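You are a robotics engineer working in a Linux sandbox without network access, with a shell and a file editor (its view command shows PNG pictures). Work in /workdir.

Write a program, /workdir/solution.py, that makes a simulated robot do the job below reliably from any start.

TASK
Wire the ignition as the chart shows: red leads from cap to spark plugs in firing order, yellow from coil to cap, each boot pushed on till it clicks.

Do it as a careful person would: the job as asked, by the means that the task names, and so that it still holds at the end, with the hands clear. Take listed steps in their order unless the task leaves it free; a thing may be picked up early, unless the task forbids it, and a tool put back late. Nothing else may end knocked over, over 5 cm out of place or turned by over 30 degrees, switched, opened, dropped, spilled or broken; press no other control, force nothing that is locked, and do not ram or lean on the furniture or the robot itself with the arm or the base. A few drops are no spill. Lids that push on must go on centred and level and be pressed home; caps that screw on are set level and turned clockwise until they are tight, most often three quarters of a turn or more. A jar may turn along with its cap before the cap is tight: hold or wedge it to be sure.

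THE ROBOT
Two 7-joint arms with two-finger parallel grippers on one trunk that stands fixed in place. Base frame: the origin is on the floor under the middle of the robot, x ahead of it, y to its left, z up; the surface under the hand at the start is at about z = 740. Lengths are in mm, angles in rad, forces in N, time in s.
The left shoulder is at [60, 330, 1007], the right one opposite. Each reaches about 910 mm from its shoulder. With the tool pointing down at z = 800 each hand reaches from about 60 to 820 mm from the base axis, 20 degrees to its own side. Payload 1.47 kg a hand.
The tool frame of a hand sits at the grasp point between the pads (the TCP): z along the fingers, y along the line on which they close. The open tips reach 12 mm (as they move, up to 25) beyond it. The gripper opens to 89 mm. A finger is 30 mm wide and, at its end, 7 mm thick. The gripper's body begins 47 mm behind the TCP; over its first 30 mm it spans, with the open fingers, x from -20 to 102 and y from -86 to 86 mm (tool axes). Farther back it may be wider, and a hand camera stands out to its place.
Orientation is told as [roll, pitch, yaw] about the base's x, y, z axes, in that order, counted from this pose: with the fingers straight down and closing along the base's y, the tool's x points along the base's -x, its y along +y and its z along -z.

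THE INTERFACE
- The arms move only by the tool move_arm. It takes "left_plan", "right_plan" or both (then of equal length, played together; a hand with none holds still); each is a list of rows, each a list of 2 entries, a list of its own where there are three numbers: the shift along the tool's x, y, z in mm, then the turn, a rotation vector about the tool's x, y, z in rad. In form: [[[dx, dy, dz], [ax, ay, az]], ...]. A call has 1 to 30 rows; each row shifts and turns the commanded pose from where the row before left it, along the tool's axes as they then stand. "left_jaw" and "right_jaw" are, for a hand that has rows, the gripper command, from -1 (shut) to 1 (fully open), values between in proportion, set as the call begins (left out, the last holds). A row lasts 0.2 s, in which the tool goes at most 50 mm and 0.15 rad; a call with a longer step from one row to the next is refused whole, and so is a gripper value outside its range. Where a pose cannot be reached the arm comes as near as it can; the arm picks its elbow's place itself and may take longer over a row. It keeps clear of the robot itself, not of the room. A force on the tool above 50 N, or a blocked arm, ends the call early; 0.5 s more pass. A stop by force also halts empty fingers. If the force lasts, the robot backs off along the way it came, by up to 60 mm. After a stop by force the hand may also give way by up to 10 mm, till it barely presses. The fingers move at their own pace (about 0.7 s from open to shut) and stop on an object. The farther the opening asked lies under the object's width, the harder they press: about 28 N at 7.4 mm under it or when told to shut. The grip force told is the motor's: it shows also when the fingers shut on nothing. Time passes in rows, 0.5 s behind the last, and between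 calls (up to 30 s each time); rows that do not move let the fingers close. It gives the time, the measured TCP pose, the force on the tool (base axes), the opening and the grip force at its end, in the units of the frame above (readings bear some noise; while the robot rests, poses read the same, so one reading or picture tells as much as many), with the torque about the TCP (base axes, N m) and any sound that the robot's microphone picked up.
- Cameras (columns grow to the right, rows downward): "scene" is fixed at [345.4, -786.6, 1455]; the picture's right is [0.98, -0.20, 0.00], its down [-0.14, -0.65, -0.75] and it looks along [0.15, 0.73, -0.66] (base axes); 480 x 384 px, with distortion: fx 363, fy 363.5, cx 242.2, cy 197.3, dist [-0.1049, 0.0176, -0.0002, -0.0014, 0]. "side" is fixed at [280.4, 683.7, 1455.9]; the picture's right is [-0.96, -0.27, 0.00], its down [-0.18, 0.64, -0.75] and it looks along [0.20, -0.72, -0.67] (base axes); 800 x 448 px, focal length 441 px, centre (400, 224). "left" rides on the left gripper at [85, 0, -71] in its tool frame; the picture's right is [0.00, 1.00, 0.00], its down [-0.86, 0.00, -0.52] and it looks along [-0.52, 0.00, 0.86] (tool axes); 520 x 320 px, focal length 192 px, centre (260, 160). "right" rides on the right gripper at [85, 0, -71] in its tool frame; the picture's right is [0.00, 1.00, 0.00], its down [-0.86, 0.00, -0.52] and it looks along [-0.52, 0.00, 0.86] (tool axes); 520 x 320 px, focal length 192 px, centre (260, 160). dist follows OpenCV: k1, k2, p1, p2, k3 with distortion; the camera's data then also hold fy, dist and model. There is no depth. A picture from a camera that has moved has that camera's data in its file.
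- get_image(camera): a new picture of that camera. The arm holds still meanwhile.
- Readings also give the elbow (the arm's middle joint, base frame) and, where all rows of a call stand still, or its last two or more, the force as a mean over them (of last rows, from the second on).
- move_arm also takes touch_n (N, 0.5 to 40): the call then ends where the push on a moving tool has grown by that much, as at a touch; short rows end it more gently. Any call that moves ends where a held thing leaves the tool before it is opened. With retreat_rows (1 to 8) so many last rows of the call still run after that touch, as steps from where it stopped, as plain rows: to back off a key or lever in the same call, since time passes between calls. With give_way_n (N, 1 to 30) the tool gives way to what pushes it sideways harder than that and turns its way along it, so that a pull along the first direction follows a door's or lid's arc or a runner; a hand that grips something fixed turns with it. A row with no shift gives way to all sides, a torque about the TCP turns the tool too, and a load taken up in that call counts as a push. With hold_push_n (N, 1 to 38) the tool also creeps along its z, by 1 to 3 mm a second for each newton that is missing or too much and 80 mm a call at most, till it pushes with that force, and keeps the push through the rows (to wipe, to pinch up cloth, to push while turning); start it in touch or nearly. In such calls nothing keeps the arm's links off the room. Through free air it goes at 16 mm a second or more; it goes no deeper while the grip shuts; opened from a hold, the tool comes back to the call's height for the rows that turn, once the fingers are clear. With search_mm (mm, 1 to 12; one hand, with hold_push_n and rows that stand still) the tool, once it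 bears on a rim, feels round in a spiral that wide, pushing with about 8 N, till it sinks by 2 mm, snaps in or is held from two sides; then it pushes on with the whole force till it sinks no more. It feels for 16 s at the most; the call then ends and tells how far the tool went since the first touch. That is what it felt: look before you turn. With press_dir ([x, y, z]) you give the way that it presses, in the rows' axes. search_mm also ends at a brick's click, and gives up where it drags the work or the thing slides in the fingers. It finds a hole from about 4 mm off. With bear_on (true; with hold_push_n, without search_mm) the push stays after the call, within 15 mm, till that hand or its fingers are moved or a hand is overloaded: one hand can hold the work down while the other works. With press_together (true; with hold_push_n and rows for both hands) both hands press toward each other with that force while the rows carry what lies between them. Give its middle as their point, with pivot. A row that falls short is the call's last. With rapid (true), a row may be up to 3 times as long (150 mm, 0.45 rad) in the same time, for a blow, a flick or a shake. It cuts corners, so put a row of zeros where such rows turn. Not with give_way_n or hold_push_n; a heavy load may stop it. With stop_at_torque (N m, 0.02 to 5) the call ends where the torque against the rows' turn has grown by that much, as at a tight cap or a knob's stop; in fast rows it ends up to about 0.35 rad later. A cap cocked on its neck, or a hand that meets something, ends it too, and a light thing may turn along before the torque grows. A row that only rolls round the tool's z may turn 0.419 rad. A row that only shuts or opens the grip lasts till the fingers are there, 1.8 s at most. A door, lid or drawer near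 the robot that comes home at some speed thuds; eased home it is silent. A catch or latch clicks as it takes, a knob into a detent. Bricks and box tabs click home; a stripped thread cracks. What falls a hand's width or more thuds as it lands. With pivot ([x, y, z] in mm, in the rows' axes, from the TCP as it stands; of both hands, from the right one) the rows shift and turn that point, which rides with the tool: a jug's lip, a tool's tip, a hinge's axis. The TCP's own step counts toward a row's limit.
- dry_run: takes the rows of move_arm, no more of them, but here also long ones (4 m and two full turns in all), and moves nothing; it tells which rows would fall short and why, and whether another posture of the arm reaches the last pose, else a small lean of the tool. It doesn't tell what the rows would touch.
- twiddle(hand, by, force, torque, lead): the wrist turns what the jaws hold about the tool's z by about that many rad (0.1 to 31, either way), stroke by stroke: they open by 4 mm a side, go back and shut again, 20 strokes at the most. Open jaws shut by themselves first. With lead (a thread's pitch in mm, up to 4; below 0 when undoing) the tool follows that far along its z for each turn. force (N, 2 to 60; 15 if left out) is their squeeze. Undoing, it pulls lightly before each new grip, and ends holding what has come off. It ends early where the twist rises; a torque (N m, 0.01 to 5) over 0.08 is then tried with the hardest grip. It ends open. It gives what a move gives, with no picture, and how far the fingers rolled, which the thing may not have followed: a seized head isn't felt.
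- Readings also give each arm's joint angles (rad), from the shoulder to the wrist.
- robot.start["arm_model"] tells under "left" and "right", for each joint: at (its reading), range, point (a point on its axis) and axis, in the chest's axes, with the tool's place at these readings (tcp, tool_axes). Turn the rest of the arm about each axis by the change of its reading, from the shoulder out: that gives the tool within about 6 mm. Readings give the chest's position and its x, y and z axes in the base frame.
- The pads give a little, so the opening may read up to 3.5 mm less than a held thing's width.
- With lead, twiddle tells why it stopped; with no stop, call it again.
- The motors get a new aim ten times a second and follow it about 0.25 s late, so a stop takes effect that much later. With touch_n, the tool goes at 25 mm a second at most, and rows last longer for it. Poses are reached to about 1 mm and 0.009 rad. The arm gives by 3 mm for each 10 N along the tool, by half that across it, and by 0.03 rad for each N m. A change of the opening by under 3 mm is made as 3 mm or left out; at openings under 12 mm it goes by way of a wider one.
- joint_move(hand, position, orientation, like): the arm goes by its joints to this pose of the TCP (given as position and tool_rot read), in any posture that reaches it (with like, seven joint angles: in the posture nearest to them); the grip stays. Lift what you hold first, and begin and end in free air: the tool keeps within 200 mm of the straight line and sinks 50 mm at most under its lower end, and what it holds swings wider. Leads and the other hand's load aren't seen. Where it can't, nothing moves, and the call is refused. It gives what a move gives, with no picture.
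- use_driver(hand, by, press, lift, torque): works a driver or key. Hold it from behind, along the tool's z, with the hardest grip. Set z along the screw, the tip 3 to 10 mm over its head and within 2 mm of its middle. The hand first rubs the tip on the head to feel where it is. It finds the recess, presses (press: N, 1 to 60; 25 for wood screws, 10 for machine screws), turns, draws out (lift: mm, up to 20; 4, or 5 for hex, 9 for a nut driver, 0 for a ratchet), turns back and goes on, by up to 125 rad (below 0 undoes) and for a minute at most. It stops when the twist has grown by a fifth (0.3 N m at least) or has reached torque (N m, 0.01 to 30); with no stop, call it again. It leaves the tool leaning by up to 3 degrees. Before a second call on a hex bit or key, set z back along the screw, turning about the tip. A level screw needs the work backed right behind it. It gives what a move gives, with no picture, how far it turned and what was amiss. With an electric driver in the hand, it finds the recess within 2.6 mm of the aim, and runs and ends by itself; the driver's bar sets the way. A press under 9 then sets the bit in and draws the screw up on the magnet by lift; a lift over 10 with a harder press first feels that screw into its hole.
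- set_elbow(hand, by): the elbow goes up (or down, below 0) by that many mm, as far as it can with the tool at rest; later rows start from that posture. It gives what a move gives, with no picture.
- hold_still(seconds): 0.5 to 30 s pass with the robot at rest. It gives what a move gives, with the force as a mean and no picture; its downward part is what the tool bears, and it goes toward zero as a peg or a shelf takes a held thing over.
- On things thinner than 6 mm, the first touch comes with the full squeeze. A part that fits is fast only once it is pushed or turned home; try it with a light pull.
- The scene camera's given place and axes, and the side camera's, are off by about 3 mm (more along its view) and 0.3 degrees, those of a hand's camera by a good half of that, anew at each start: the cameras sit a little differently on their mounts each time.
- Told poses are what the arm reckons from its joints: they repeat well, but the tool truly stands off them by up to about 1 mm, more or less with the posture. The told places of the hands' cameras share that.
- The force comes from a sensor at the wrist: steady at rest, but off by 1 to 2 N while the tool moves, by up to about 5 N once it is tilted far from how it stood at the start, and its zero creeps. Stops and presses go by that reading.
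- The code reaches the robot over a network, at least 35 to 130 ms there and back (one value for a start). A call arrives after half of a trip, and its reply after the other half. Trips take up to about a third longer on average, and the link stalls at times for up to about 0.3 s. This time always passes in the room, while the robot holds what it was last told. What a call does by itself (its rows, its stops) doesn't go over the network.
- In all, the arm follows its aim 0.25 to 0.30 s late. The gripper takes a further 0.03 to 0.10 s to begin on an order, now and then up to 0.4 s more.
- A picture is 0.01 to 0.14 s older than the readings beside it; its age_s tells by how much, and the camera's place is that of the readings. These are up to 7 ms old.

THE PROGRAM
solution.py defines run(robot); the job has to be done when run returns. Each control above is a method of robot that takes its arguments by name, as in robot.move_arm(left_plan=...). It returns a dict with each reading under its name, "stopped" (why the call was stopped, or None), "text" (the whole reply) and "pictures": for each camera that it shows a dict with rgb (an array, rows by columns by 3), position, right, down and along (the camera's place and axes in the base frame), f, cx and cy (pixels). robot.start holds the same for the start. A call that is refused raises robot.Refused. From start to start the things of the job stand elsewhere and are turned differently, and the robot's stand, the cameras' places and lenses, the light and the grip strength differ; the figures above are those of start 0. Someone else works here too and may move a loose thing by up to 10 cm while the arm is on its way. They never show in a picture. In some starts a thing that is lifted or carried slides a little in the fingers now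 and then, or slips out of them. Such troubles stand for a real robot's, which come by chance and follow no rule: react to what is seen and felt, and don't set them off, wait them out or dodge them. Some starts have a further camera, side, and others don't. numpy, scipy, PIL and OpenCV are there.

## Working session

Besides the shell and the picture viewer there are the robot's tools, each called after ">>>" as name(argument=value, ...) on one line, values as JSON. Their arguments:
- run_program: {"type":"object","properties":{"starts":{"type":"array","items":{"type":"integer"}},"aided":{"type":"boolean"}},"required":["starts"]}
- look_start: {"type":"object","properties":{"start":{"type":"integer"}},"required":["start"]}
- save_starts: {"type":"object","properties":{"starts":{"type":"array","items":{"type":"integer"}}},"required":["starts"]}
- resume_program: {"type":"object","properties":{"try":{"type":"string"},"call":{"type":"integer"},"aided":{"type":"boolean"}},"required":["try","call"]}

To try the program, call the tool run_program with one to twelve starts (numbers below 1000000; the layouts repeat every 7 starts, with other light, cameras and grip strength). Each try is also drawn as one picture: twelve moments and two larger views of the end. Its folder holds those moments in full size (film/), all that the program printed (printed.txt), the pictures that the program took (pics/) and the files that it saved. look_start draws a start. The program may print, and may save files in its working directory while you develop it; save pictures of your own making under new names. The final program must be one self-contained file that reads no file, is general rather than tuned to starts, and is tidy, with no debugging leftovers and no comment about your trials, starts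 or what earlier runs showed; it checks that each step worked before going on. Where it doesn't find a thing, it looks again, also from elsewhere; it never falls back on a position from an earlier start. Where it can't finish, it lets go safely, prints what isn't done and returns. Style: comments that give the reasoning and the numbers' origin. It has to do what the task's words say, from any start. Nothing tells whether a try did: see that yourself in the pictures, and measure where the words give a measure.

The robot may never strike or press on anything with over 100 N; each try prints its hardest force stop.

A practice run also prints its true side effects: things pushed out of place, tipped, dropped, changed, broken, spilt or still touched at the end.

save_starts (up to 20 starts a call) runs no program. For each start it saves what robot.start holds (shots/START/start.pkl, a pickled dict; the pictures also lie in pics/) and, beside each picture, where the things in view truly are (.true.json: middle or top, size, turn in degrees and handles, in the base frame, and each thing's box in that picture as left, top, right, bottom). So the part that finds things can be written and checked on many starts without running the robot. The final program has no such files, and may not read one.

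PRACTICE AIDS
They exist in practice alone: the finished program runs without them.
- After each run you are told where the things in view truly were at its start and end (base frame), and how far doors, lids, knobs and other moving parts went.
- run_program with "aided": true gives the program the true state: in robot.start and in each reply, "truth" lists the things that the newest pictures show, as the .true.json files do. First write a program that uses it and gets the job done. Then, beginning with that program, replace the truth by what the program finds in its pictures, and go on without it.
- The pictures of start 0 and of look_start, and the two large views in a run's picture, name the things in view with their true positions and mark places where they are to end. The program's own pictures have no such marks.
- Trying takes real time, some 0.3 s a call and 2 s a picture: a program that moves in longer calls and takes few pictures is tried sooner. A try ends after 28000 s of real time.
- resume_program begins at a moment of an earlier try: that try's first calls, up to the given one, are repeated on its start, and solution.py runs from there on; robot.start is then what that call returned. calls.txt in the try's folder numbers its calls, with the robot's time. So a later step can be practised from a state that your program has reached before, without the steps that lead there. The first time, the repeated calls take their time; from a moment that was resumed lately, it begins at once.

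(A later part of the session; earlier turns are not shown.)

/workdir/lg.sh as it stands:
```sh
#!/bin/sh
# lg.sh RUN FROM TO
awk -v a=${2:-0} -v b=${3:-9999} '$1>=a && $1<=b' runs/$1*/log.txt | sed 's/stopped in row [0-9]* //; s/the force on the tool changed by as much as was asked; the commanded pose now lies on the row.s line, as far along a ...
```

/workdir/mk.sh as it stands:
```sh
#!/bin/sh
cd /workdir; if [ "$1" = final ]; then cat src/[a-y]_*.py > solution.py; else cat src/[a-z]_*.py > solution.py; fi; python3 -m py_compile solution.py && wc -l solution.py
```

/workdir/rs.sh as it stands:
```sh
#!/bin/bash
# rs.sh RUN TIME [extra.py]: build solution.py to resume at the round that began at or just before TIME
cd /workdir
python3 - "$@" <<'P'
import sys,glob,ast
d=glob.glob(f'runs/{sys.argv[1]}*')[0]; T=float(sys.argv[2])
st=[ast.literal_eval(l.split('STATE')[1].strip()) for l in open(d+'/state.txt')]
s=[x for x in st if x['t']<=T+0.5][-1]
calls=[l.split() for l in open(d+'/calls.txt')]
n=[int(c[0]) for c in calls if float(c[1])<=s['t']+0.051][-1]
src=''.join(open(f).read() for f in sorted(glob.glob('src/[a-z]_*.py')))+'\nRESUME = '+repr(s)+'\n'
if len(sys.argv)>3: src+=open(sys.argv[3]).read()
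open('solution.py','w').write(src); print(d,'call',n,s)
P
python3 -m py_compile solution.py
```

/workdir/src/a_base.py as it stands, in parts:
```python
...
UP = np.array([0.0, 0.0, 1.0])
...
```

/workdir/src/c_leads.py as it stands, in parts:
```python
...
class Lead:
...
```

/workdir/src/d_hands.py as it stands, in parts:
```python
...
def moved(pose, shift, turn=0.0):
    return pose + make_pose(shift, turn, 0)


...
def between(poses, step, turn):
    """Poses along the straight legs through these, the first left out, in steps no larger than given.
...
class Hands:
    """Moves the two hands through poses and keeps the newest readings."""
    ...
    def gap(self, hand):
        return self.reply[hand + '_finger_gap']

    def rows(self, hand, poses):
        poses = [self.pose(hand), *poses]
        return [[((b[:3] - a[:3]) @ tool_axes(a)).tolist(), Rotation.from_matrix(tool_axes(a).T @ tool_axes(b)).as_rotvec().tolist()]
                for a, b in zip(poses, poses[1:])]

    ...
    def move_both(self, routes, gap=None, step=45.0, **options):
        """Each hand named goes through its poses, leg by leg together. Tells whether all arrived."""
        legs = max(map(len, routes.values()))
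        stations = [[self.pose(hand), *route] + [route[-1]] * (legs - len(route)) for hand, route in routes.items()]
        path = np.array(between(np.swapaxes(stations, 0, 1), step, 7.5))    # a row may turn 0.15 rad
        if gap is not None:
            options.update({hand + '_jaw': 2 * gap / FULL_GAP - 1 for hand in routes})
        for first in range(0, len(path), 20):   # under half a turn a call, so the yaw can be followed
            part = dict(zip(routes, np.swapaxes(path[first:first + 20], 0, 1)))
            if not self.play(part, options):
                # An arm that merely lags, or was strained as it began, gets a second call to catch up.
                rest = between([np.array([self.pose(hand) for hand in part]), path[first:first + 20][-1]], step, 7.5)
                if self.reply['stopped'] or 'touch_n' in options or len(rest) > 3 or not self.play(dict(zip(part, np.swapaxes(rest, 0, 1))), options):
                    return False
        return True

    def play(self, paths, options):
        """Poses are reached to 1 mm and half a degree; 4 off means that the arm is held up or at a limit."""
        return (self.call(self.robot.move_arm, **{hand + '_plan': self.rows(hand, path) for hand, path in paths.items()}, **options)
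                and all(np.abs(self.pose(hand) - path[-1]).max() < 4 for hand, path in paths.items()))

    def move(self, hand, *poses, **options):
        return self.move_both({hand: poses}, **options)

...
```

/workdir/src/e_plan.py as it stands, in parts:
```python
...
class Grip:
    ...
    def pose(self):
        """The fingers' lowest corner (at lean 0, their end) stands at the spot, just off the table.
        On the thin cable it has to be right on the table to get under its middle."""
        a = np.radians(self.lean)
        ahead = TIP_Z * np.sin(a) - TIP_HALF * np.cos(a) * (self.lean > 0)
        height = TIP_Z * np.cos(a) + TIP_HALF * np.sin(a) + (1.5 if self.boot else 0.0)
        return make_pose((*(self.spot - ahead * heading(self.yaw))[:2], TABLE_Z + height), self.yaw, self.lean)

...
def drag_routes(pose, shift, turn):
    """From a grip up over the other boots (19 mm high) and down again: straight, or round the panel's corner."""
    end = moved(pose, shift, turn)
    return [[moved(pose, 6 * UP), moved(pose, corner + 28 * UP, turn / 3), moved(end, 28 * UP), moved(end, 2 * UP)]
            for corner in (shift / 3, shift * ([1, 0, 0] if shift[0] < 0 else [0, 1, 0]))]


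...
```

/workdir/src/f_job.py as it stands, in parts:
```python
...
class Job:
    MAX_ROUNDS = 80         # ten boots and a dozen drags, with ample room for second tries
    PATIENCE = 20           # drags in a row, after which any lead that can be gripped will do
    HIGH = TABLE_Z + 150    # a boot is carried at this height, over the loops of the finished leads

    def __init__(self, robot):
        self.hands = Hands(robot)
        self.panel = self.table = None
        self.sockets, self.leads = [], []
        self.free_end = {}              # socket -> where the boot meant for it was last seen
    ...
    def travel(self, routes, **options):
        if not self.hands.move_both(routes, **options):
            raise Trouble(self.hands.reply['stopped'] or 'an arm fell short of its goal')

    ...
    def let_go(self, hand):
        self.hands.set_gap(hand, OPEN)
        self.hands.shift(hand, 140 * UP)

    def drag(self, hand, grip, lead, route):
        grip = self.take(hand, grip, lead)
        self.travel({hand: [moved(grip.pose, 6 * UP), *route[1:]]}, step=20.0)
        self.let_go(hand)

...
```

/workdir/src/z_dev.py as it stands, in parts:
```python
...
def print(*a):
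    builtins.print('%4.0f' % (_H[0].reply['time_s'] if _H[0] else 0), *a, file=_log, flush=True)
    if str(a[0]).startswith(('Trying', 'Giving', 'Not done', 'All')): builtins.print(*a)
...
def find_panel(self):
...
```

View /workdir/runs/017_start0/film.png

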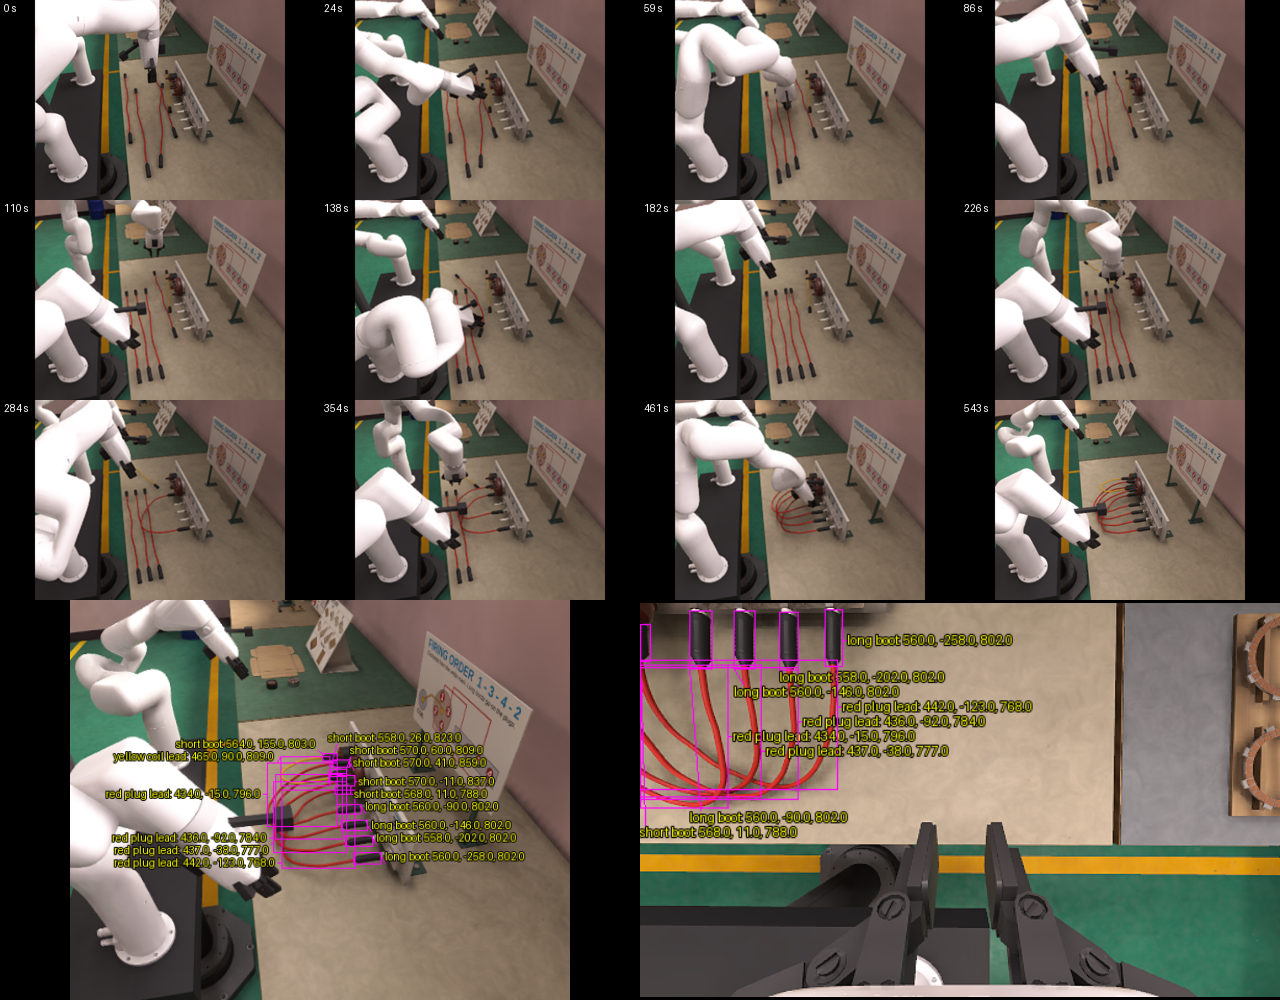

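```bash
cd /workdir && sed -n 36,52p runs/016_start0/calls.txt; cat >> runs/016_start0/state.txt <<'E'
E
python3 - <<'E'
s=open('/workdir/runs/016_start0/state.txt').read()
open('/workdir/runs/016_start0/state.txt','w').write(" 63 STATE {'t':TT,'panel':[559.1,25.1,0.16,740.0,22.1],'table':[290.,-644.,534.],'shift':{'left':-2.42,'right':-0.84},'filled':[False,False,False,False,False,False,False,False,False,False],'yaw':{'left':0,'right':-90},'free':{}}\n".replace('TT',[l.split()[1] for l in open('/workdir/runs/016_start0/calls.txt') if float(l.split()[1])<64.5][-1])+s)
E
cat > exp12.py <<'E'
Job.MAX_ROUNDS = 1
VERBOSE = 1
_sg = Hands.set_gap
def set_gap(self, hand, gap):
    _sg(self, hand, gap); print('      gap', gap, self.gap(hand), self.pose(hand), self.reply[hand + '_wrist_force'])
Hands.set_gap = set_gap
E
./rs.sh 016_start0 64 exp12.py
```

```text
36 59.0 s move_arm
37 60.0 s move_arm
38 62.1 s move_arm
39 65.5 s move_arm
40 65.5 s get_image
41 65.6 s get_image
42 68.5 s joint_move
43 72.4 s move_arm
44 72.5 s get_image
45 74.3 s move_arm
46 75.8 s move_arm
47 76.8 s move_arm
48 78.6 s move_arm
49 79.5 s move_arm
50 80.7 s move_arm
51 82.2 s move_arm
52 86.1 s move_arm
runs/016_start0 call 38 {'t': 62.1, 'panel': [559.1, 25.1, 0.16, 740.0, 22.1], 'table': [290.0, -644.0, 534.0], 'shift': {'left': -2.42, 'right': -0.84}, 'filled': [False, False, False, False, False, False, False, False, False, False], 'yaw': {'left': 0, 'right': -90}, 'free': {}}
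```

```bash
cd /workdir && cat >> exp12.py <<'E'
def run(robot):
    job = Job(robot); job.find_panel(); job.hands.yaw = {'left': 0, 'right': 90}
    grip = Grip(np.array([374., -336, 745]), 90., 0.)
    route = drag_routes(grip.pose, np.array([5., -16, 0]), 0)[0]
    job.drag('right', grip, Lead('red', [], None, 0), route)
E
./rs.sh 016_start0 64 exp12.py
```

```text
runs/016_start0 call 38 {'t': 62.1, 'panel': [559.1, 25.1, 0.16, 740.0, 22.1], 'table': [290.0, -644.0, 534.0], 'shift': {'left': -2.42, 'right': -0.84}, 'filled': [False, False, False, False, False, False, False, False, False, False], 'yaw': {'left': 0, 'right': -90}, 'free': {}}
```

>>> resume_program(try="016_start0", call=44)

```text
start 0: the program crashed; ended at 80 s after 6 calls; force stops 0; side effects: ig lead3 b is still touched; ig lead1 is still touched; picture: runs/018_start0/film.png
truly, at the start (base frame, mm): red plug lead middle [321.0, 55.0, 745.0]; short boot middle [326.0, 315.0, 750.0], turned 179.0 degrees; long boot middle [315.0, -214.0, 749.0], turned -1.0 degrees; red plug lead middle [376.0, -128.0, 745.0]; short boot middle [380.0, 132.0, 750.0], turned 179.0 degrees; long boot middle [372.0, -397.0, 749.0], turned -1.0 degrees; red plug lead middle [530.0, 45.0, 745.0]; short boot middle [528.0, 305.0, 750.0], turned 179.0 degrees; long boot middle [529.0, -225.0, 749.0], turned 0.0 degrees; red plug lead middle [489.0, -101.0, 745.0]; short boot middle [549.0, 151.0, 750.0], turned -29.0 degrees; long boot middle [432.0, -364.0, 749.0], turned 168.0 degrees; yellow coil lead middle [579.0, 119.0, 745.0]; short boot middle [613.0, 301.0, 750.0], turned -9.0 degrees; short boot middle [546.0, -63.0, 750.0], turned 167.0 degrees
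truly, at the end (base frame, mm): red plug lead middle [328.0, -146.0, 745.0]; short boot middle [323.0, 114.0, 750.0], turned 179.0 degrees; long boot middle [332.0, -415.0, 749.0], turned 1.0 degrees; red plug lead middle [379.0, -144.0, 747.0]; short boot middle [381.0, 116.0, 750.0], turned 179.0 degrees; long boot middle [379.0, -413.0, 756.0], turned -7.0 degrees; red plug lead middle [528.0, 44.0, 745.0]; short boot middle [528.0, 304.0, 750.0], turned 177.0 degrees; long boot middle [529.0, -225.0, 749.0], turned 0.0 degrees; red plug lead middle [416.0, -101.0, 746.0]; short boot middle [439.0, 158.0, 751.0], turned 179.0 degrees; long boot middle [399.0, -370.0, 749.0], turned -5.0 degrees; yellow coil lead middle [579.0, 119.0, 745.0]; short boot middle [613.0, 301.0, 750.0], turned -9.0 degrees; short boot middle [546.0, -63.0, 750.0], turned 167.0 degrees
Traceback (most recent call last):
  File "solution.py", line 1441, in run
    job.drag('right', grip, Lead('red', [], None, 0), route)
    ~~~~~~~~^^^^^^^^^^^^^^^^^^^^^^^^^^^^^^^^^^^^^^^^^^^^^^^^
  File "solution.py", line 1148, in drag
    self.travel({hand: [moved(grip.pose, 6 * UP), *route[1:]]}, step=20.0)
    ~~~~~~~~~~~^^^^^^^^^^^^^^^^^^^^^^^^^^^^^^^^^^^^^^^^^^^^^^^^^^^^^^^^^^^
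  File "solution.py", line 1122, in travel
    raise Trouble(self.hands.reply['stopped'] or 'an arm fell short of its goal')
<run_path>.Trouble: an arm fell short of its goal
```

```bash
cd /workdir && ./lg.sh 018_start0 0 720 200
```

```text
  74       OFF right [ 371.8 -336.   788.5   89.3    0.     0. ] [-0.1 -0.4 -0.2 -0.1 -0.   0. ] [1.32, -0.84, -1.48, 2.71, -1.14, 0.96, -0.77] [0.0, 0.0, 0.0]
  76       OFF right [ 371.8 -336.   764.5   89.3    0.     0. ] [ 0.1  0.5  0.9 -0.1  0.1 -0.2] [1.4, -0.82, -1.6, 2.71, -1.22, 0.89, -0.73] [-1.1, 1.2, 3.3]
  77       gap 0 6.0 [ 371.9 -335.8  765.    89.2    0.1   -0.2] [0.6, 0.0, 0.4]
  80       OFF right [ 379.  -352.   766.5   90.     0.     0. ] [ 1.2  0.4  6.8 -0.  -0.1 -0.9] [1.35, -0.83, -1.58, 2.69, -1.21, 0.91, -0.8] [-11.3, -2.0, 39.5]
```

```bash
cd /workdir && python3 - <<'E'
p='src/d_hands.py'; s=open(p).read()
old=s[s.index("            if not self.play(part, options):"):s.index("    def play(self")]
new='''            if not self.play(part, options):
                # An arm that merely lags, with nothing pushing on it, gets a second call to catch up.
                rest = between([np.array([self.pose(hand) for hand in part]), path[first:first + 20][-1]], step, 7.5)
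                lags = len(rest) <= 3 and all(self.force(hand) < 8 for hand in part)
                if self.reply['stopped'] or not lags or not self.play(dict(zip(part, np.swapaxes(rest, 0, 1))), options):
                    return False
        return True

'''
s=s.replace(old,new)
s=s.replace('''    def rows(self, hand, poses):''','''    def force(self, hand):
        return np.linalg.norm(self.reply[hand + '_wrist_force'])

    def rows(self, hand, poses):''')
open(p,'w').write(s)
p='src/f_job.py'; s=open(p).read()
s=s.replace('''        self.travel({hand: [moved(grip.pose, 6 * UP), *route[1:]]}, step=20.0)
        self.let_go(hand)''','''        self.travel({hand: [moved(grip.pose, 6 * UP), *route[1:-1]]}, step=20.0)
        self.hands.move(hand, route[-1], step=5.0, touch_n=6)
        self.let_go(hand)''')
s=s.replace("MAX_ROUNDS = 80 ","MAX_ROUNDS = 50 ")
open(p,'w').write(s)
E
./mk.sh
```

```text
1433 solution.py
```

>>> run_program(starts=[20,21,22,23,24,25,26], aided=true)

```text
start 20: the program ran to its end; ended at 598 s after 411 calls; force stops 0; side effects: none; picture: runs/019_start20/film.png
truly, at the start (base frame, mm): red plug lead middle [347.0, 41.0, 745.0]; short boot middle [373.0, 300.0, 750.0], turned 174.0 degrees; long boot middle [321.0, -227.0, 749.0], turned -6.0 degrees; red plug lead middle [397.0, -94.0, 745.0]; short boot middle [395.0, 166.0, 750.0], turned -179.0 degrees; long boot middle [401.0, -363.0, 749.0], turned 1.0 degrees; red plug lead middle [422.0, 29.0, 745.0]; short boot middle [423.0, 289.0, 750.0], turned 180.0 degrees; long boot middle [422.0, -240.0, 749.0], turned 0.0 degrees; red plug lead middle [537.0, -144.0, 745.0]; short boot middle [552.0, 116.0, 750.0], turned 177.0 degrees; long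 boot middle [523.0, -412.0, 749.0], turned -3.0 degrees; yellow coil lead middle [598.0, 142.0, 745.0]; short boot middle [569.0, 325.0, 750.0], turned 9.0 degrees; short boot middle [626.0, -41.0, 750.0], turned -171.0 degrees
truly, at the end (base frame, mm): red plug lead middle [434.0, -12.0, 792.0]; short boot middle [569.0, 41.0, 858.0], turned 71.0 degrees; long boot middle [557.0, -90.0, 802.0], turned -92.0 degrees; red plug lead middle [436.0, -92.0, 784.0]; short boot middle [569.0, -10.0, 838.0], turned -82.0 degrees; long boot middle [558.0, -202.0, 802.0], turned -90.0 degrees; red plug lead middle [437.0, -17.0, 758.0]; short boot middle [552.0, 155.0, 750.0], turned -64.0 degrees; long boot middle [560.0, -146.0, 802.0], turned -92.0 degrees; red plug lead middle [441.0, -125.0, 773.0]; short boot middle [570.0, 11.0, 788.0], turned -94.0 degrees; long boot middle [558.0, -258.0, 802.0], turned -90.0 degrees; yellow coil lead middle [432.0, 56.0, 789.0]; short boot middle [564.0, 155.0, 802.0], turned -93.0 degrees; short boot middle [386.0, -111.0, 765.0], turned -138.0 degrees
Trying again: the lead for the plug 2 is not to be seen
Trying again: the lead for the plug 3 is not to be seen
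Trying again: the lead for the plug 1 is not to be seen
Trying again: the lead for the plug 1 is not to be seen
Trying again: the lead for the plug 1 is not to be seen
Trying again: the lead for the plug 1 is not to be seen
Trying again: the boot did not go on the cap's middle tower
Trying again: the lead for the cap's middle tower is not to be seen
Trying again: the lead for the cap's middle tower is not to be seen
Trying again: the lead for the cap's middle tower cannot be gripped
Trying again: the lead for the cap's middle tower is not to be seen
Trying again: the lead for the cap's middle tower is not to be seen
Giving up: the lead for the cap's middle tower is not to be seen
Not done: no boot on the cap's middle tower

start 21: the program ran to its end; ended at 625 s after 406 calls; force stops 0; side effects: none; picture: runs/019_start21/film.png
truly, at the start (base frame, mm): red plug lead middle [321.0, 55.0, 745.0]; short boot middle [326.0, 315.0, 750.0], turned 179.0 degrees; long boot middle [315.0, -214.0, 749.0], turned -1.0 degrees; red plug lead middle [376.0, -128.0, 745.0]; short boot middle [380.0, 132.0, 750.0], turned 179.0 degrees; long boot middle [372.0, -397.0, 749.0], turned -1.0 degrees; red plug lead middle [530.0, 45.0, 745.0]; short boot middle [528.0, 305.0, 750.0], turned 179.0 degrees; long boot middle [529.0, -225.0, 749.0], turned 0.0 degrees; red plug lead middle [489.0, -101.0, 745.0]; short boot middle [549.0, 151.0, 750.0], turned -29.0 degrees; long boot middle [432.0, -364.0, 749.0], turned 168.0 degrees; yellow coil lead middle [579.0, 119.0, 745.0]; short boot middle [613.0, 301.0, 750.0], turned -9.0 degrees; short boot middle [546.0, -63.0, 750.0], turned 167.0 degrees
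truly, at the end (base frame, mm): red plug lead middle [430.0, -15.0, 804.0]; short boot middle [570.0, 40.0, 859.0], turned -40.0 degrees; long boot middle [557.0, -90.0, 802.0], turned -90.0 degrees; red plug lead middle [435.0, -92.0, 788.0]; short boot middle [570.0, -10.0, 838.0], turned -68.0 degrees; long boot middle [558.0, -202.0, 802.0], turned -91.0 degrees; red plug lead middle [441.0, -122.0, 771.0]; short boot middle [570.0, 11.0, 789.0], turned 91.0 degrees; long boot middle [558.0, -258.0, 802.0], turned 89.0 degrees; red plug lead middle [436.0, -33.0, 777.0]; short boot middle [570.0, 60.0, 810.0], turned -82.0 degrees; long boot middle [560.0, -146.0, 802.0], turned -90.0 degrees; yellow coil lead middle [385.0, 131.0, 768.0]; short boot middle [564.0, 155.0, 802.0], turned -79.0 degrees; short boot middle [216.0, 92.0, 705.0], turned 175.0 degrees
Trying again: the boot did not go on the cap's middle tower
Trying again: the lead for the cap's middle tower is not to be seen
Trying again: the lead for the cap's middle tower is not to be seen
Trying again: the lead for the cap's middle tower is not to be seen
Trying again: the lead for the cap's middle tower is not to be seen
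Trying again: the lead for the cap's middle tower is not to be seen
Giving up: the lead for the cap's middle tower is not to be seen
Not done: no boot on the cap's middle tower

start 22: the program ran to its end; ended at 854 s after 547 calls; force stops 0; side effects: none; picture: runs/019_start22/film.png
truly, at the start (base frame, mm): red plug lead middle [321.0, 43.0, 745.0]; short boot middle [320.0, 303.0, 750.0], turned 180.0 degrees; long boot middle [322.0, -226.0, 749.0], turned 0.0 degrees; red plug lead middle [388.0, -134.0, 745.0]; short boot middle [379.0, 126.0, 750.0], turned -178.0 degrees; long boot middle [397.0, -403.0, 749.0], turned 2.0 degrees; red plug lead middle [547.0, 92.0, 745.0]; short boot middle [527.0, 351.0, 750.0], turned -178.0 degrees; long boot middle [560.0, -176.0, 749.0], turned -3.0 degrees; red plug lead middle [542.0, 34.0, 747.0]; short boot middle [629.0, 278.0, 750.0], turned 157.0 degrees; long boot middle [486.0, -229.0, 749.0], turned -8.0 degrees; yellow coil lead middle [522.0, 15.0, 748.0]; short boot middle [502.0, 199.0, 750.0], turned -174.0 degrees; short boot middle [539.0, -170.0, 750.0], turned -1.0 degrees
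truly, at the end (base frame, mm): red plug lead middle [433.0, -17.0, 768.0]; short boot middle [581.0, 63.0, 750.0], turned -93.0 degrees; long boot middle [557.0, -90.0, 802.0], turned -89.0 degrees; red plug lead middle [434.0, -94.0, 791.0]; short boot middle [569.0, -11.0, 838.0], turned -76.0 degrees; long boot middle [558.0, -202.0, 802.0], turned -90.0 degrees; red plug lead middle [435.0, -30.0, 772.0]; short boot middle [569.0, 60.0, 809.0], turned -64.0 degrees; long boot middle [556.0, -146.0, 802.0], turned -90.0 degrees; red plug lead middle [441.0, -125.0, 773.0]; short boot middle [570.0, 11.0, 788.0], turned -93.0 degrees; long boot middle [558.0, -258.0, 802.0], turned -89.0 degrees; yellow coil lead middle [388.0, 114.0, 769.0]; short boot middle [564.0, 154.0, 802.0], turned -76.0 degrees; short boot middle [226.0, 49.0, 712.0], turned -180.0 degrees
Trying again: the boot did not go on the cap's middle tower
Trying again: the lead for the cap's middle tower is not to be seen
Trying again: the lead for the cap's middle tower is not to be seen
Trying again: the lead for the cap's middle tower is not to be seen
Trying again: the lead for the cap's middle tower is not to be seen
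Trying again: the lead for the cap's middle tower is not to be seen
Giving up: the lead for the cap's middle tower is not to be seen
Not done: no boot on the cap's middle tower

start 23: the program ran to its end; ended at 668 s after 432 calls; force stops 0; side effects: none; picture: runs/019_start23/film.png
truly, at the start (base frame, mm): red plug lead middle [330.0, 72.0, 745.0]; short boot middle [339.0, 332.0, 750.0], turned 178.0 degrees; long boot middle [321.0, -197.0, 749.0], turned -2.0 degrees; red plug lead middle [364.0, -95.0, 745.0]; short boot middle [364.0, 165.0, 750.0], turned 180.0 degrees; long boot middle [364.0, -364.0, 749.0], turned 0.0 degrees; red plug lead middle [413.0, 31.0, 745.0]; short boot middle [386.0, 289.0, 750.0], turned -174.0 degrees; long boot middle [441.0, -237.0, 749.0], turned 6.0 degrees; red plug lead middle [537.0, -104.0, 747.0]; short boot middle [451.0, 139.0, 750.0], turned -141.0 degrees; long boot middle [557.0, -368.0, 749.0], turned -5.0 degrees; yellow coil lead middle [531.0, 82.0, 745.0]; short boot middle [575.0, 262.0, 750.0], turned 168.0 degrees; short boot middle [473.0, -93.0, 750.0], turned -21.0 degrees
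truly, at the end (base frame, mm): red plug lead middle [432.0, -16.0, 800.0]; short boot middle [570.0, 41.0, 859.0], turned 84.0 degrees; long boot middle [558.0, -90.0, 802.0], turned -89.0 degrees; red plug lead middle [434.0, -93.0, 788.0]; short boot middle [569.0, -11.0, 837.0], turned -11.0 degrees; long boot middle [557.0, -202.0, 802.0], turned -90.0 degrees; red plug lead middle [426.0, -39.0, 762.0]; short boot middle [543.0, 116.0, 752.0], turned -83.0 degrees; long boot middle [558.0, -146.0, 802.0], turned -85.0 degrees; red plug lead middle [420.0, -114.0, 761.0]; short boot middle [479.0, 105.0, 750.0], turned 144.0 degrees; long boot middle [558.0, -258.0, 802.0], turned 90.0 degrees; yellow coil lead middle [465.0, 89.0, 811.0]; short boot middle [564.0, 155.0, 802.0], turned -103.0 degrees; short boot middle [558.0, 25.0, 824.0], turned -90.0 degrees
Trying again: a finger landed on something

start 24: the program ran to its end; ended at 663 s after 434 calls; force stops 0; side effects: none; picture: runs/019_start24/film.png
truly, at the start (base frame, mm): red plug lead middle [319.0, 9.0, 745.0]; short boot middle [317.0, 269.0, 750.0], turned -180.0 degrees; long boot middle [321.0, -260.0, 749.0], turned 0.0 degrees; red plug lead middle [375.0, -92.0, 745.0]; short boot middle [384.0, 168.0, 750.0], turned 178.0 degrees; long boot middle [367.0, -360.0, 749.0], turned -2.0 degrees; red plug lead middle [562.0, -98.0, 745.0]; short boot middle [571.0, 162.0, 750.0], turned 178.0 degrees; long boot middle [552.0, -367.0, 749.0], turned -4.0 degrees; red plug lead middle [461.0, -13.0, 745.0]; short boot middle [463.0, 247.0, 750.0], turned 180.0 degrees; long boot middle [461.0, -282.0, 749.0], turned 0.0 degrees; yellow coil lead middle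 [529.0, -76.0, 745.0]; short boot middle [516.0, 109.0, 750.0], turned 7.0 degrees; short boot middle [537.0, -261.0, 750.0], turned 4.0 degrees
truly, at the end (base frame, mm): red plug lead middle [430.0, -15.0, 803.0]; short boot middle [569.0, 40.0, 858.0], turned -71.0 degrees; long boot middle [558.0, -90.0, 802.0], turned -91.0 degrees; red plug lead middle [436.0, -92.0, 788.0]; short boot middle [569.0, -10.0, 838.0], turned 84.0 degrees; long boot middle [560.0, -202.0, 802.0], turned -92.0 degrees; red plug lead middle [441.0, -120.0, 774.0]; short boot middle [570.0, 11.0, 788.0], turned -96.0 degrees; long boot middle [557.0, -258.0, 802.0], turned -89.0 degrees; red plug lead middle [421.0, -4.0, 762.0]; short boot middle [509.0, 189.0, 750.0], turned -55.0 degrees; long boot middle [558.0, -146.0, 802.0], turned -90.0 degrees; yellow coil lead middle [395.0, 100.0, 771.0]; short boot middle [564.0, 155.0, 802.0], turned -89.0 degrees; short boot middle [249.0, -1.0, 726.0], turned -177.0 degrees
Trying again: the boot did not go on the cap's middle tower
Trying again: the lead for the cap's middle tower is not to be seen
Trying again: the lead for the cap's middle tower is not to be seen
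Trying again: the lead for the cap's middle tower is not to be seen
Trying again: the lead for the cap's middle tower is not to be seen
Trying again: the lead for the cap's middle tower is not to be seen
Giving up: the lead for the cap's middle tower is not to be seen
Not done: no boot on the cap's middle tower

start 25: the program ran to its end; ended at 798 s after 531 calls; force stops 0; side effects: none; picture: runs/019_start25/film.png
truly, at the start (base frame, mm): red plug lead middle [341.0, 123.0, 745.0]; short boot middle [344.0, 383.0, 750.0], turned 179.0 degrees; long boot middle [337.0, -146.0, 749.0], turned -1.0 degrees; red plug lead middle [415.0, -154.0, 745.0]; short boot middle [405.0, 106.0, 750.0], turned -178.0 degrees; long boot middle [427.0, -422.0, 749.0], turned 2.0 degrees; red plug lead middle [462.0, 20.0, 747.0]; short boot middle [406.0, 273.0, 749.0], turned 7.0 degrees; long boot middle [556.0, -231.0, 750.0], turned -140.0 degrees; red plug lead middle [532.0, 44.0, 748.0]; short boot middle [575.0, 300.0, 750.0], turned 177.0 degrees; long boot middle [456.0, -213.0, 749.0], turned -20.0 degrees; yellow coil lead middle [536.0, 60.0, 745.0]; short boot middle [466.0, 231.0, 750.0], turned -154.0 degrees; short boot middle [580.0, -119.0, 750.0], turned 9.0 degrees
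truly, at the end (base frame, mm): red plug lead middle [430.0, -15.0, 801.0]; short boot middle [569.0, 40.0, 858.0], turned 16.0 degrees; long boot middle [558.0, -90.0, 802.0], turned -90.0 degrees; red plug lead middle [437.0, -93.0, 787.0]; short boot middle [570.0, -10.0, 838.0], turned 86.0 degrees; long boot middle [560.0, -202.0, 802.0], turned -91.0 degrees; red plug lead middle [435.0, -40.0, 776.0]; short boot middle [570.0, 60.0, 810.0], turned -95.0 degrees; long boot middle [558.0, -146.0, 802.0], turned -90.0 degrees; red plug lead middle [442.0, -120.0, 770.0]; short boot middle [569.0, 11.0, 788.0], turned 90.0 degrees; long boot middle [558.0, -258.0, 802.0], turned 90.0 degrees; yellow coil lead middle [399.0, 89.0, 769.0]; short boot middle [564.0, 154.0, 802.0], turned -66.0 degrees; short boot middle [263.0, -27.0, 734.0], turned -167.0 degrees
Trying again: stopped in row 10 (right hand): the held thing left the tool; the commanded pose is now the measured one
Trying again: the lead for the plug 1 is not to be seen
Trying again: the lead for the plug 1 is not to be seen
Trying again: the lead for the plug 1 is not to be seen
Trying again: the boot did not go on the cap's middle tower
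Trying again: the lead for the cap's middle tower is not to be seen
Trying again: the lead for the cap's middle tower is not to be seen
Trying again: the lead for the cap's middle tower is not to be seen
Trying again: the lead for the cap's middle tower is not to be seen
Trying again: the lead for the cap's middle tower is not to be seen
Giving up: the lead for the cap's middle tower is not to be seen
Not done: no boot on the cap's middle tower

start 26: the program ran to its end; ended at 722 s after 479 calls; force stops 0; side effects: none; picture: runs/019_start26/film.png
truly, at the start (base frame, mm): red plug lead middle [323.0, -75.0, 745.0]; short boot middle [320.0, 185.0, 750.0], turned -179.0 degrees; long boot middle [327.0, -344.0, 749.0], turned 1.0 degrees; red plug lead middle [367.0, -97.0, 745.0]; short boot middle [372.0, 163.0, 750.0], turned 179.0 degrees; long boot middle [363.0, -366.0, 749.0], turned -1.0 degrees; red plug lead middle [428.0, -84.0, 745.0]; short boot middle [416.0, 175.0, 750.0], turned -175.0 degrees; long boot middle [434.0, -353.0, 749.0], turned 1.0 degrees; red plug lead middle [541.0, -117.0, 745.0]; short boot middle [449.0, 125.0, 749.0], turned -153.0 degrees; long boot middle [595.0, -379.0, 749.0], turned 6.0 degrees; yellow coil lead middle [551.0, 120.0, 745.0]; short boot middle [498.0, 296.0, 750.0], turned -161.0 degrees; short boot middle [595.0, -60.0, 750.0], turned 14.0 degrees
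truly, at the end (base frame, mm): red plug lead middle [430.0, -15.0, 802.0]; short boot middle [569.0, 40.0, 859.0], turned 75.0 degrees; long boot middle [558.0, -90.0, 802.0], turned -93.0 degrees; red plug lead middle [436.0, -93.0, 787.0]; short boot middle [570.0, -10.0, 838.0], turned 79.0 degrees; long boot middle [558.0, -202.0, 802.0], turned -92.0 degrees; red plug lead middle [434.0, -40.0, 774.0]; short boot middle [569.0, 60.0, 809.0], turned -68.0 degrees; long boot middle [558.0, -146.0, 802.0], turned -90.0 degrees; red plug lead middle [442.0, -116.0, 768.0]; short boot middle [570.0, 11.0, 788.0], turned 86.0 degrees; long boot middle [558.0, -258.0, 802.0], turned -91.0 degrees; yellow coil lead middle [398.0, 95.0, 770.0]; short boot middle [564.0, 155.0, 802.0], turned -84.0 degrees; short boot middle [259.0, -16.0, 731.0], turned -176.0 degrees
Trying again: a finger landed on something
Trying again: the lead for the plug 4 is not to be seen
Trying again: the lead for the plug 3 is not to be seen
Trying again: the lead for the plug 1 is not to be seen
Trying again: the boot did not go on the plug 1
Trying again: the lead for the plug 1 is not to be seen
Trying again: the lead for the plug 1 is not to be seen
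Trying again: the lead for the plug 1 is not to be seen
Trying again: the boot did not go on the cap's middle tower
Trying again: the lead for the cap's middle tower is not to be seen
Trying again: the lead for the cap's middle tower is not to be seen
Trying again: the lead for the cap's middle tower is not to be seen
Trying again: the lead for the cap's middle tower is not to be seen
Trying again: the lead for the cap's middle tower is not to be seen
Giving up: the lead for the cap's middle tower is not to be seen
Not done: no boot on the cap's middle tower
```

```bash
cd /workdir; for s in 20 21 22 23 24 25 26; do echo == $s; grep -n "pop" runs/019_start$s/log.txt | cut -c1-150; t=$(grep "plug.*coil" runs/019_start$s/log.txt | head -1 | awk '{print $1}'); ./lg.sh 019_start$s $t $((t+75)) 170 | grep -v "OFF\|SURVEY\|Trying\|joint_move"; done
```

```text
== 20
53: 277       stop None pop
54: 277    push [10.8 -0.2  0.7  0.2 -0.6  0.1] [-2.1, 2.3, -0.4] ['snap', 'pop']
 481 plug [('left', 'coil', ([362., 460., 750.]), 94), ('right', "cap's middle tower", ([341.,  86., 750.]), -98)]
 492       held [ 23.2  -0.5 -19.4] tilt 91
 492       held [ 31.6  -1.  -12.3] tilt 91
 492    ahead [((45.3), (47.375), 13.6), ((47.6), (54.375), 12.4)]
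 496       held [ 22.4   0.4 -18.7] tilt 91
 496    later 46.625 13.6
 501    sunk 15.0 [15.  -0.3 -0.9  0.   0.   0.1] [1.0, -1.2, -3.5] []
 503       stop (left hand): touch snap
 503    push [20.5 -0.2 -1.5  0.1 -0.1  0.3] [5.5, -1.7, -4.6] ['snap']
 511       held [ 30.6   4.6 -10.3] tilt 92
 511    later 52.875 12.4
 516    sunk 6.2 [ 6.2 -0.6 -0.7  0.1 -0.1  0.1] [-1.5, -1.4, 0.1] []
 520    sunk 24.5 [24.5  0.5  0.5 -0.5 -0.2  0.1] [-2.1, -1.8, 1.1] []
 523    push [25.   4.  -0.3 -0.4 -0.5 -0.1] [0.6, -1.5, 2.2] []
 526    push [24.1  8.1 -2.5  0.2 -0.5 -0.1] [1.2, -1.9, 4.3] []
 531    sunk 20.5 [20.5 -0.5  2.3  0.   0.2  0. ] [0.9, -2.1, 2.9] []
 533    push [21.3  2.1  1.6  0.3  0.2  0. ] [0.7, -2.4, 4.0] []
 536    push [19.4  7.2  2.3  0.7 -0.2  0.1] [1.6, -1.1, 3.2] []
 541    sunk 24.5 [24.5  0.2  1.4  0.   0.4  0.1] [-3.1, -1.6, 3.6] []
 544    push [24.9  3.8  0.8  0.3  0.1  0. ] [0.0, -1.6, 3.5] []
 547    push [25.   7.7 -0.6  0.2 -0.2  0.1] [1.5, -3.2, 4.2] []
 552    sunk 24.5 [24.5 -0.3  0.   0.3 -0.1  0. ] [-3.7, -2.9, 1.9] []
 555    push [25.3  0.9 -0.7  0.2 -0.4 -0.2] [-0.3, -3.4, 3.1] []
== 21
 514 plug [('left', 'coil', ([362., 459., 750.]), 90), ('right', "cap's middle tower", ([342.,  85., 750.]), -98)]
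 526       held [ 22.8   0.1 -18.9] tilt 90
 526       held [ 24.9   0.4 -19.6] tilt 90
 526    ahead [((46.5), (49.625), 13.3), ((46.1), (47.875), 13.7)]
 530       held [ 23.1   0.7 -18.9] tilt 90
 530    later 48.625 13.3
 535    sunk 17.0 [17.  -1.1 -1.8 -0.4 -0.2  0.1] [1.7, -1.1, -2.6] []
 537       stop (left hand): touch snap
 537    push [22.2 -1.  -1.1 -0.3  0.2  0. ] [8.0, -3.5, -5.3] ['snap']
 545       held [ 25.2   7.4 -17.2] tilt 91
 545    later 48.875 13.7
 550    sunk 13.8 [13.8 -0.3 -2.  -0.1 -0.1  0.3] [1.8, -0.6, -2.5] []
 552    push [15.5  0.7 -3.  -0.2 -1.2 -0.1] [-0.3, -1.4, -0.9] []
 555    push [16.9  1.2 -4.8 -0.2 -1.   0.1] [9.5, 0.3, 0.8] []
 560    sunk -0.1 [-0.1  0.   0.1 -0.  -0.  -0.1] [-1.2, -0.7, -0.7] []
 564    sunk 15.1 [15.1  0.3 -0.5  0.1 -0.1  0.4] [1.4, 1.3, -2.7] []
 565    push [15.8  0.4 -0.7  0.3 -0.6  0.1] [-1.4, 0.0, -2.2] []
 569    push [ 8.9  1.2 -2.2  0.1 -0.6 -0.2] [-0.4, -1.4, 0.7] []
 573    sunk 14.5 [14.5 -2.  -3.5 -0.5 -0.7 -0.3] [2.7, -0.3, -1.6] []
 577    push [ 6.3 -0.3 -6.7 -0.6 -1.3 -0.2] [0.1, -0.4, -0.5] []
 579    push [15.5 -0.5 -6.5 -0.6 -1.6 -0.4] [-0.4, 0.0, -0.5] []
 583    sunk 0.6 [ 0.6  0.5 -0.2  0.1 -0.  -0.1] [-1.1, 0.0, -0.5] []
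 586    sunk 3.8 [ 3.8  0.2 -0.4  0.   0.1 -0.1] [0.4, -0.9, -0.7] []
== 22
140: 684       stop None pop
 746 plug [('left', 'coil', ([359., 455., 750.]), 87), ('right', "cap's middle tower", ([343.,  82., 750.]), -96)]
 758       held [ 24.8  -0.2 -19.5] tilt 90
 758       held [ 23.2  -1.  -19.2] tilt 90
 758    ahead [((46.2), (48.875), 13.2), ((45.9), (47.875), 13.6)]
 762       held [ 25.    0.2 -18.2] tilt 91
 762    later 49.625 13.2
 767    sunk 11.7 [11.7  0.6 -1.6 -0.  -0.4  0.2] [2.5, -0.8, -3.0] []
 768       stop (left hand): touch snap
 768    push [17.2  1.  -1.6  0.   0.   0. ] [8.0, -1.7, -4.6] ['snap']
 776       held [ 23.2   8.  -17.9] tilt 90
 776    later 48.875 13.6
 781    sunk 13.8 [13.8  0.2 -1.3 -0.1 -0.4 -0.2] [1.9, 0.7, -2.3] []
 783    push [15.7  0.8 -3.   0.2 -1.3 -0.4] [0.3, -0.3, -1.2] []
 786    push [16.2  1.3 -4.  -0.1 -0.8 -0.2] [11.8, 1.1, -0.2] []
 791    sunk -0.8 [-0.8 -0.2 -0.8  0.1 -0.1  0.1] [-1.0, -0.6, -0.4] []
 795    sunk 14.7 [14.7  1.6 -2.6  0.3 -0.6 -0.2] [2.1, 0.8, -1.5] []
 796    push [15.9  2.4 -3.8  0.4 -1.  -0.3] [0.8, 0.3, -2.1] []
 800    push [ 7.7  2.  -4.7  0.  -1.2 -0.4] [0.7, -0.5, -0.3] []
 804    sunk -0.2 [-0.2  0.6 -1.2  0.1 -0.1  0.1] [-0.8, 0.1, -1.4] []
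 807    sunk -0.3 [-0.3  0.3 -0.9  0.1  0.   0.2] [-0.8, -0.7, -0.2] []
 811    sunk 11.9 [11.9  0.5  1.7 -0.1  0.   0.1] [-0.1, -1.1, 0.7] []
 814    push [15.9  3.5  3.7 -0.1  0.  -0. ] [0.6, -0.7, -0.4] []
 816    push [27.7  5.8  5.5 -0.1 -0.2 -0.5] [-0.1, -0.7, 0.3] []
 821    sunk 15.5 [15.5  2.8 -2.3  0.5 -0.7 -0.1] [1.4, 0.5, -1.6] []
== 23
53: 356       stop None pop
54: 356    push [ 8.8 -0.9 -3.   0.2 -1.5  0.6] [0.7, 0.5, -0.5] ['snap', 'pop']
76: 419       stop None pop
77: 419    push [11.5 -0.3  0.  -0.  -0.5  0.2] [0.2, 1.8, -0.5] ['snap', 'pop']
 618 plug [('left', 'coil', ([388., 463., 750.]), 83), ('right', "cap's middle tower", ([352.,  91., 750.]), -94)]
 631       held [ 24.3  -0.5 -20. ] tilt 90
 631       held [ 21.4   0.8 -18.9] tilt 90
 631    ahead [((46.1), (48.375), 13.3), ((44.7), (46.625), 13.3)]
 635       held [ 24.4   0.  -20.9] tilt 90
 635    later 48.125 13.3
 641    sunk 15.7 [15.7 -0.2 -1.2 -0.3 -0.3  0.2] [2.4, -0.3, -2.6] []
 642       stop (left hand): touch snap
 642    push [20.9 -0.3 -0.8 -0.3  0.1  0. ] [6.8, -1.3, -4.7] ['snap']
 651       held [ 22.3   7.2 -17.9] tilt 91
 651    later 45.125 13.3
 656    sunk 17.0 [17.  -0.1 -0.8 -0.  -0.7 -0.2] [2.0, 0.1, -1.4] []
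 657    push [18.6  0.3 -1.8 -0.1 -0.8 -0.3] [0.5, 0.0, -3.6] []
 659       stop None snap
 660    push [22.6 -0.2 -0.6 -0.4 -0.4 -0. ] [7.4, 2.2, -7.4] ['snap']
== 24
62: 344       stop None pop
63: 344    push [11.8 -0.2  0.9  0.1 -0.8  0.3] [-1.3, 1.6, 1.8] ['snap', 'pop']
 560 plug [('left', 'coil', ([375., 456., 750.]), 81), ('right', "cap's middle tower", ([341.,  86., 750.]), -95)]
 572       held [ 24.2  -0.8 -19.9] tilt 90
 572       held [ 22.6   0.1 -19.5] tilt 90
 572    ahead [((46.3), (50.625), 13.7), ((45.7), (47.875), 13.3)]
 576       held [ 23.4  -0.4 -19.1] tilt 90
 576    later 49.625 13.7
 581    sunk 15.1 [15.1 -0.5 -1.  -0.1 -0.1 -0.1] [-0.4, -0.1, -1.5] []
 582       stop (left hand): touch snap
 582    push [20.4 -0.4 -0.7 -0.1  0.1  0.1] [5.6, -1.5, -2.9] ['snap']
 590       held [ 22.9   6.8 -18.1] tilt 90
 590    later 46.375 13.3
 596    sunk 15.8 [15.8 -0.4 -1.7 -0.1 -0.3  0. ] [1.3, 0.6, -1.9] []
 598    push [17.7  0.7 -3.5 -0.1 -1.1 -0.7] [0.2, 0.2, -0.2] []
 601    push [10.3  2.1 -6.7 -0.1 -1.7 -1.2] [-0.4, 0.9, 1.2] []
 605    sunk 1.8 [ 1.8 -0.4 -0.5 -0.3 -0.1 -0.1] [-1.7, 0.6, -0.3] []
 609    sunk 16.7 [16.7  1.2 -2.2 -0.1 -0.5  0.1] [1.9, 3.3, -2.6] []
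 610    push [17.8  0.9 -2.  -0.2 -0.8 -0.1] [0.4, 3.1, -1.7] []
 614    push [ 8.3  1.5 -3.6 -0.2 -0.9 -0.4] [0.4, 1.2, -0.3] []
 619    sunk 3.2 [ 3.2 -0.5 -0.1 -0.  -0.3 -0.1] [-1.2, 0.0, -0.1] []
 622    sunk 3.0 [ 3.   0.1 -0.8  0.1 -0.2 -0.5] [-1.1, 1.1, -0.2] []
 626    sunk 2.5 [ 2.5 -0.2 -0.3 -0.3 -0.1 -0.1] [-1.8, 0.7, -0.1] []
 630    sunk 16.3 [16.3  0.9  0.6 -0.  -0.1 -0.1] [1.7, 2.4, -0.2] []
 633    push [ 8.6  0.8 -3.2 -0.3 -0.8 -0.1] [0.2, 1.4, 0.1] []
== 25
 683 plug [('left', 'coil', ([360., 455., 750.]), 85), ('right', "cap's middle tower", ([345.,  84., 750.]), -94)]
 695       held [ 25.1  -0.7 -18.4] tilt 90
 695       held [ 23.    0.  -18.2] tilt 90
 695    ahead [((46.4), (49.625), 13.1), ((46.0), (48.625), 13.1)]
 700       held [ 25.3   0.3 -17.9] tilt 91
 700    later 49.875 13.1
 706    sunk 12.2 [12.2 -0.5 -1.4 -0.  -0.3  0.1] [2.1, -1.5, -2.7] []
 707       stop (left hand): touch snap
 707    push [17.1 -0.7 -1.2 -0.1 -0.3  0.2] [7.3, -3.2, -3.7] ['snap']
 716       held [ 24.2   7.7 -16.9] tilt 94
 716    later 49.875 13.1
 721    sunk 12.4 [12.4 -0.1 -1.  -0.2 -0.6 -0.2] [2.2, 0.4, -1.4] []
 724    push [ 4.2  0.8 -1.3  0.4 -0.8 -0.2] [0.4, -0.2, -0.2] []
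 726    push [13.2 -0.1 -1.7  0.3 -1.  -0.1] [-0.2, -0.2, -0.3] []
 730    sunk 13.9 [13.9  0.1 -3.7 -0.3 -0.8 -0.2] [1.3, 0.1, -1.0] []
 732    push [15.3  1.1 -6.1 -0.3 -1.5 -0.3] [-0.9, -0.3, -1.2] []
 735    push [ 6.8  1.4 -5.3 -0.3 -1.3 -0.2] [0.3, -0.6, -0.1] []
 740    sunk 14.2 [14.2  0.6 -0.1 -0.2 -0.1 -0.1] [1.6, 0.5, -1.0] []
 741    push [15.1  1.5 -1.7 -0.2 -0.5 -0.3] [-1.2, -0.2, -1.0] []
 744    push [ 7.2  1.5 -1.6 -0.2 -0.4 -0.5] [0.8, -0.3, -0.1] []
 748    sunk 9.3 [ 9.3 -1.1 -3.1 -0.6 -0.9 -0.3] [0.3, -1.4, -0.6] []
 753    sunk 15.9 [15.9  3.1 -2.9  0.3 -1.  -0.2] [2.1, 0.7, -1.2] []
 754    push [17.   3.9 -4.6  0.4 -1.3 -0.1] [1.0, 0.5, -2.0] []
 758    push [ 6.7  4.3 -5.6  0.3 -1.4 -0.6] [0.1, -0.4, -0.2] []
== 26
 638 plug [('left', 'coil', ([365., 458., 750.]), 86), ('right', "cap's middle tower", ([345.,  84., 750.]), -95)]
 650       held [ 22.5  -0.3 -19.6] tilt 90
 650       held [ 27.8  -0.6 -19.2] tilt 90
 650    ahead [((46.5), (48.875), 13.7), ((45.6), (49.375), 13.2)]
 654       held [ 23.8  -0.4 -19.7] tilt 91
 654    later 48.375 13.2
 658    sunk 13.3 [13.3 -0.  -1.2 -0.1 -0.2  0.3] [1.1, -1.2, -2.2] []
 660       stop (left hand): touch snap
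 660    push [18.9  0.4 -0.1  0.   0.1 -0.1] [7.2, -1.9, -3.7] ['snap']
 669       held [ 27.    7.7 -18.8] tilt 89
 669    later 50.625 13.2
 673    sunk 7.5 [ 7.5  0.7  0.1 -0.1 -0.3 -0.5] [2.1, 0.4, -2.0] []
 677    sunk 8.5 [ 8.5  0.3 -2.6  0.4 -0.1 -0.1] [1.9, 0.7, -3.6] []
 680    sunk -4.9 [-4.9  0.3  0.1  0.3 -0.1 -0.2] [0.0, -0.6, -0.2] []
 684    sunk 1.4 [ 1.4 -0.6 -0.3 -0.1 -0.4 -0.1] [-0.2, -1.4, -0.6] []
 688    sunk 9.1 [ 9.1  3.7 -1.   0.4 -0.2 -0.1] [1.8, -0.6, -0.6] []
 691    sunk -5.8 [-5.8  0.1 -0.1 -0.1  0.2 -0. ] [-2.0, -1.3, 0.3] []
 695    sunk 8.5 [ 8.5  2.1  0.4  0.7 -0.2 -0.1] [0.8, 1.0, -0.6] []
 710       stop None thud
```

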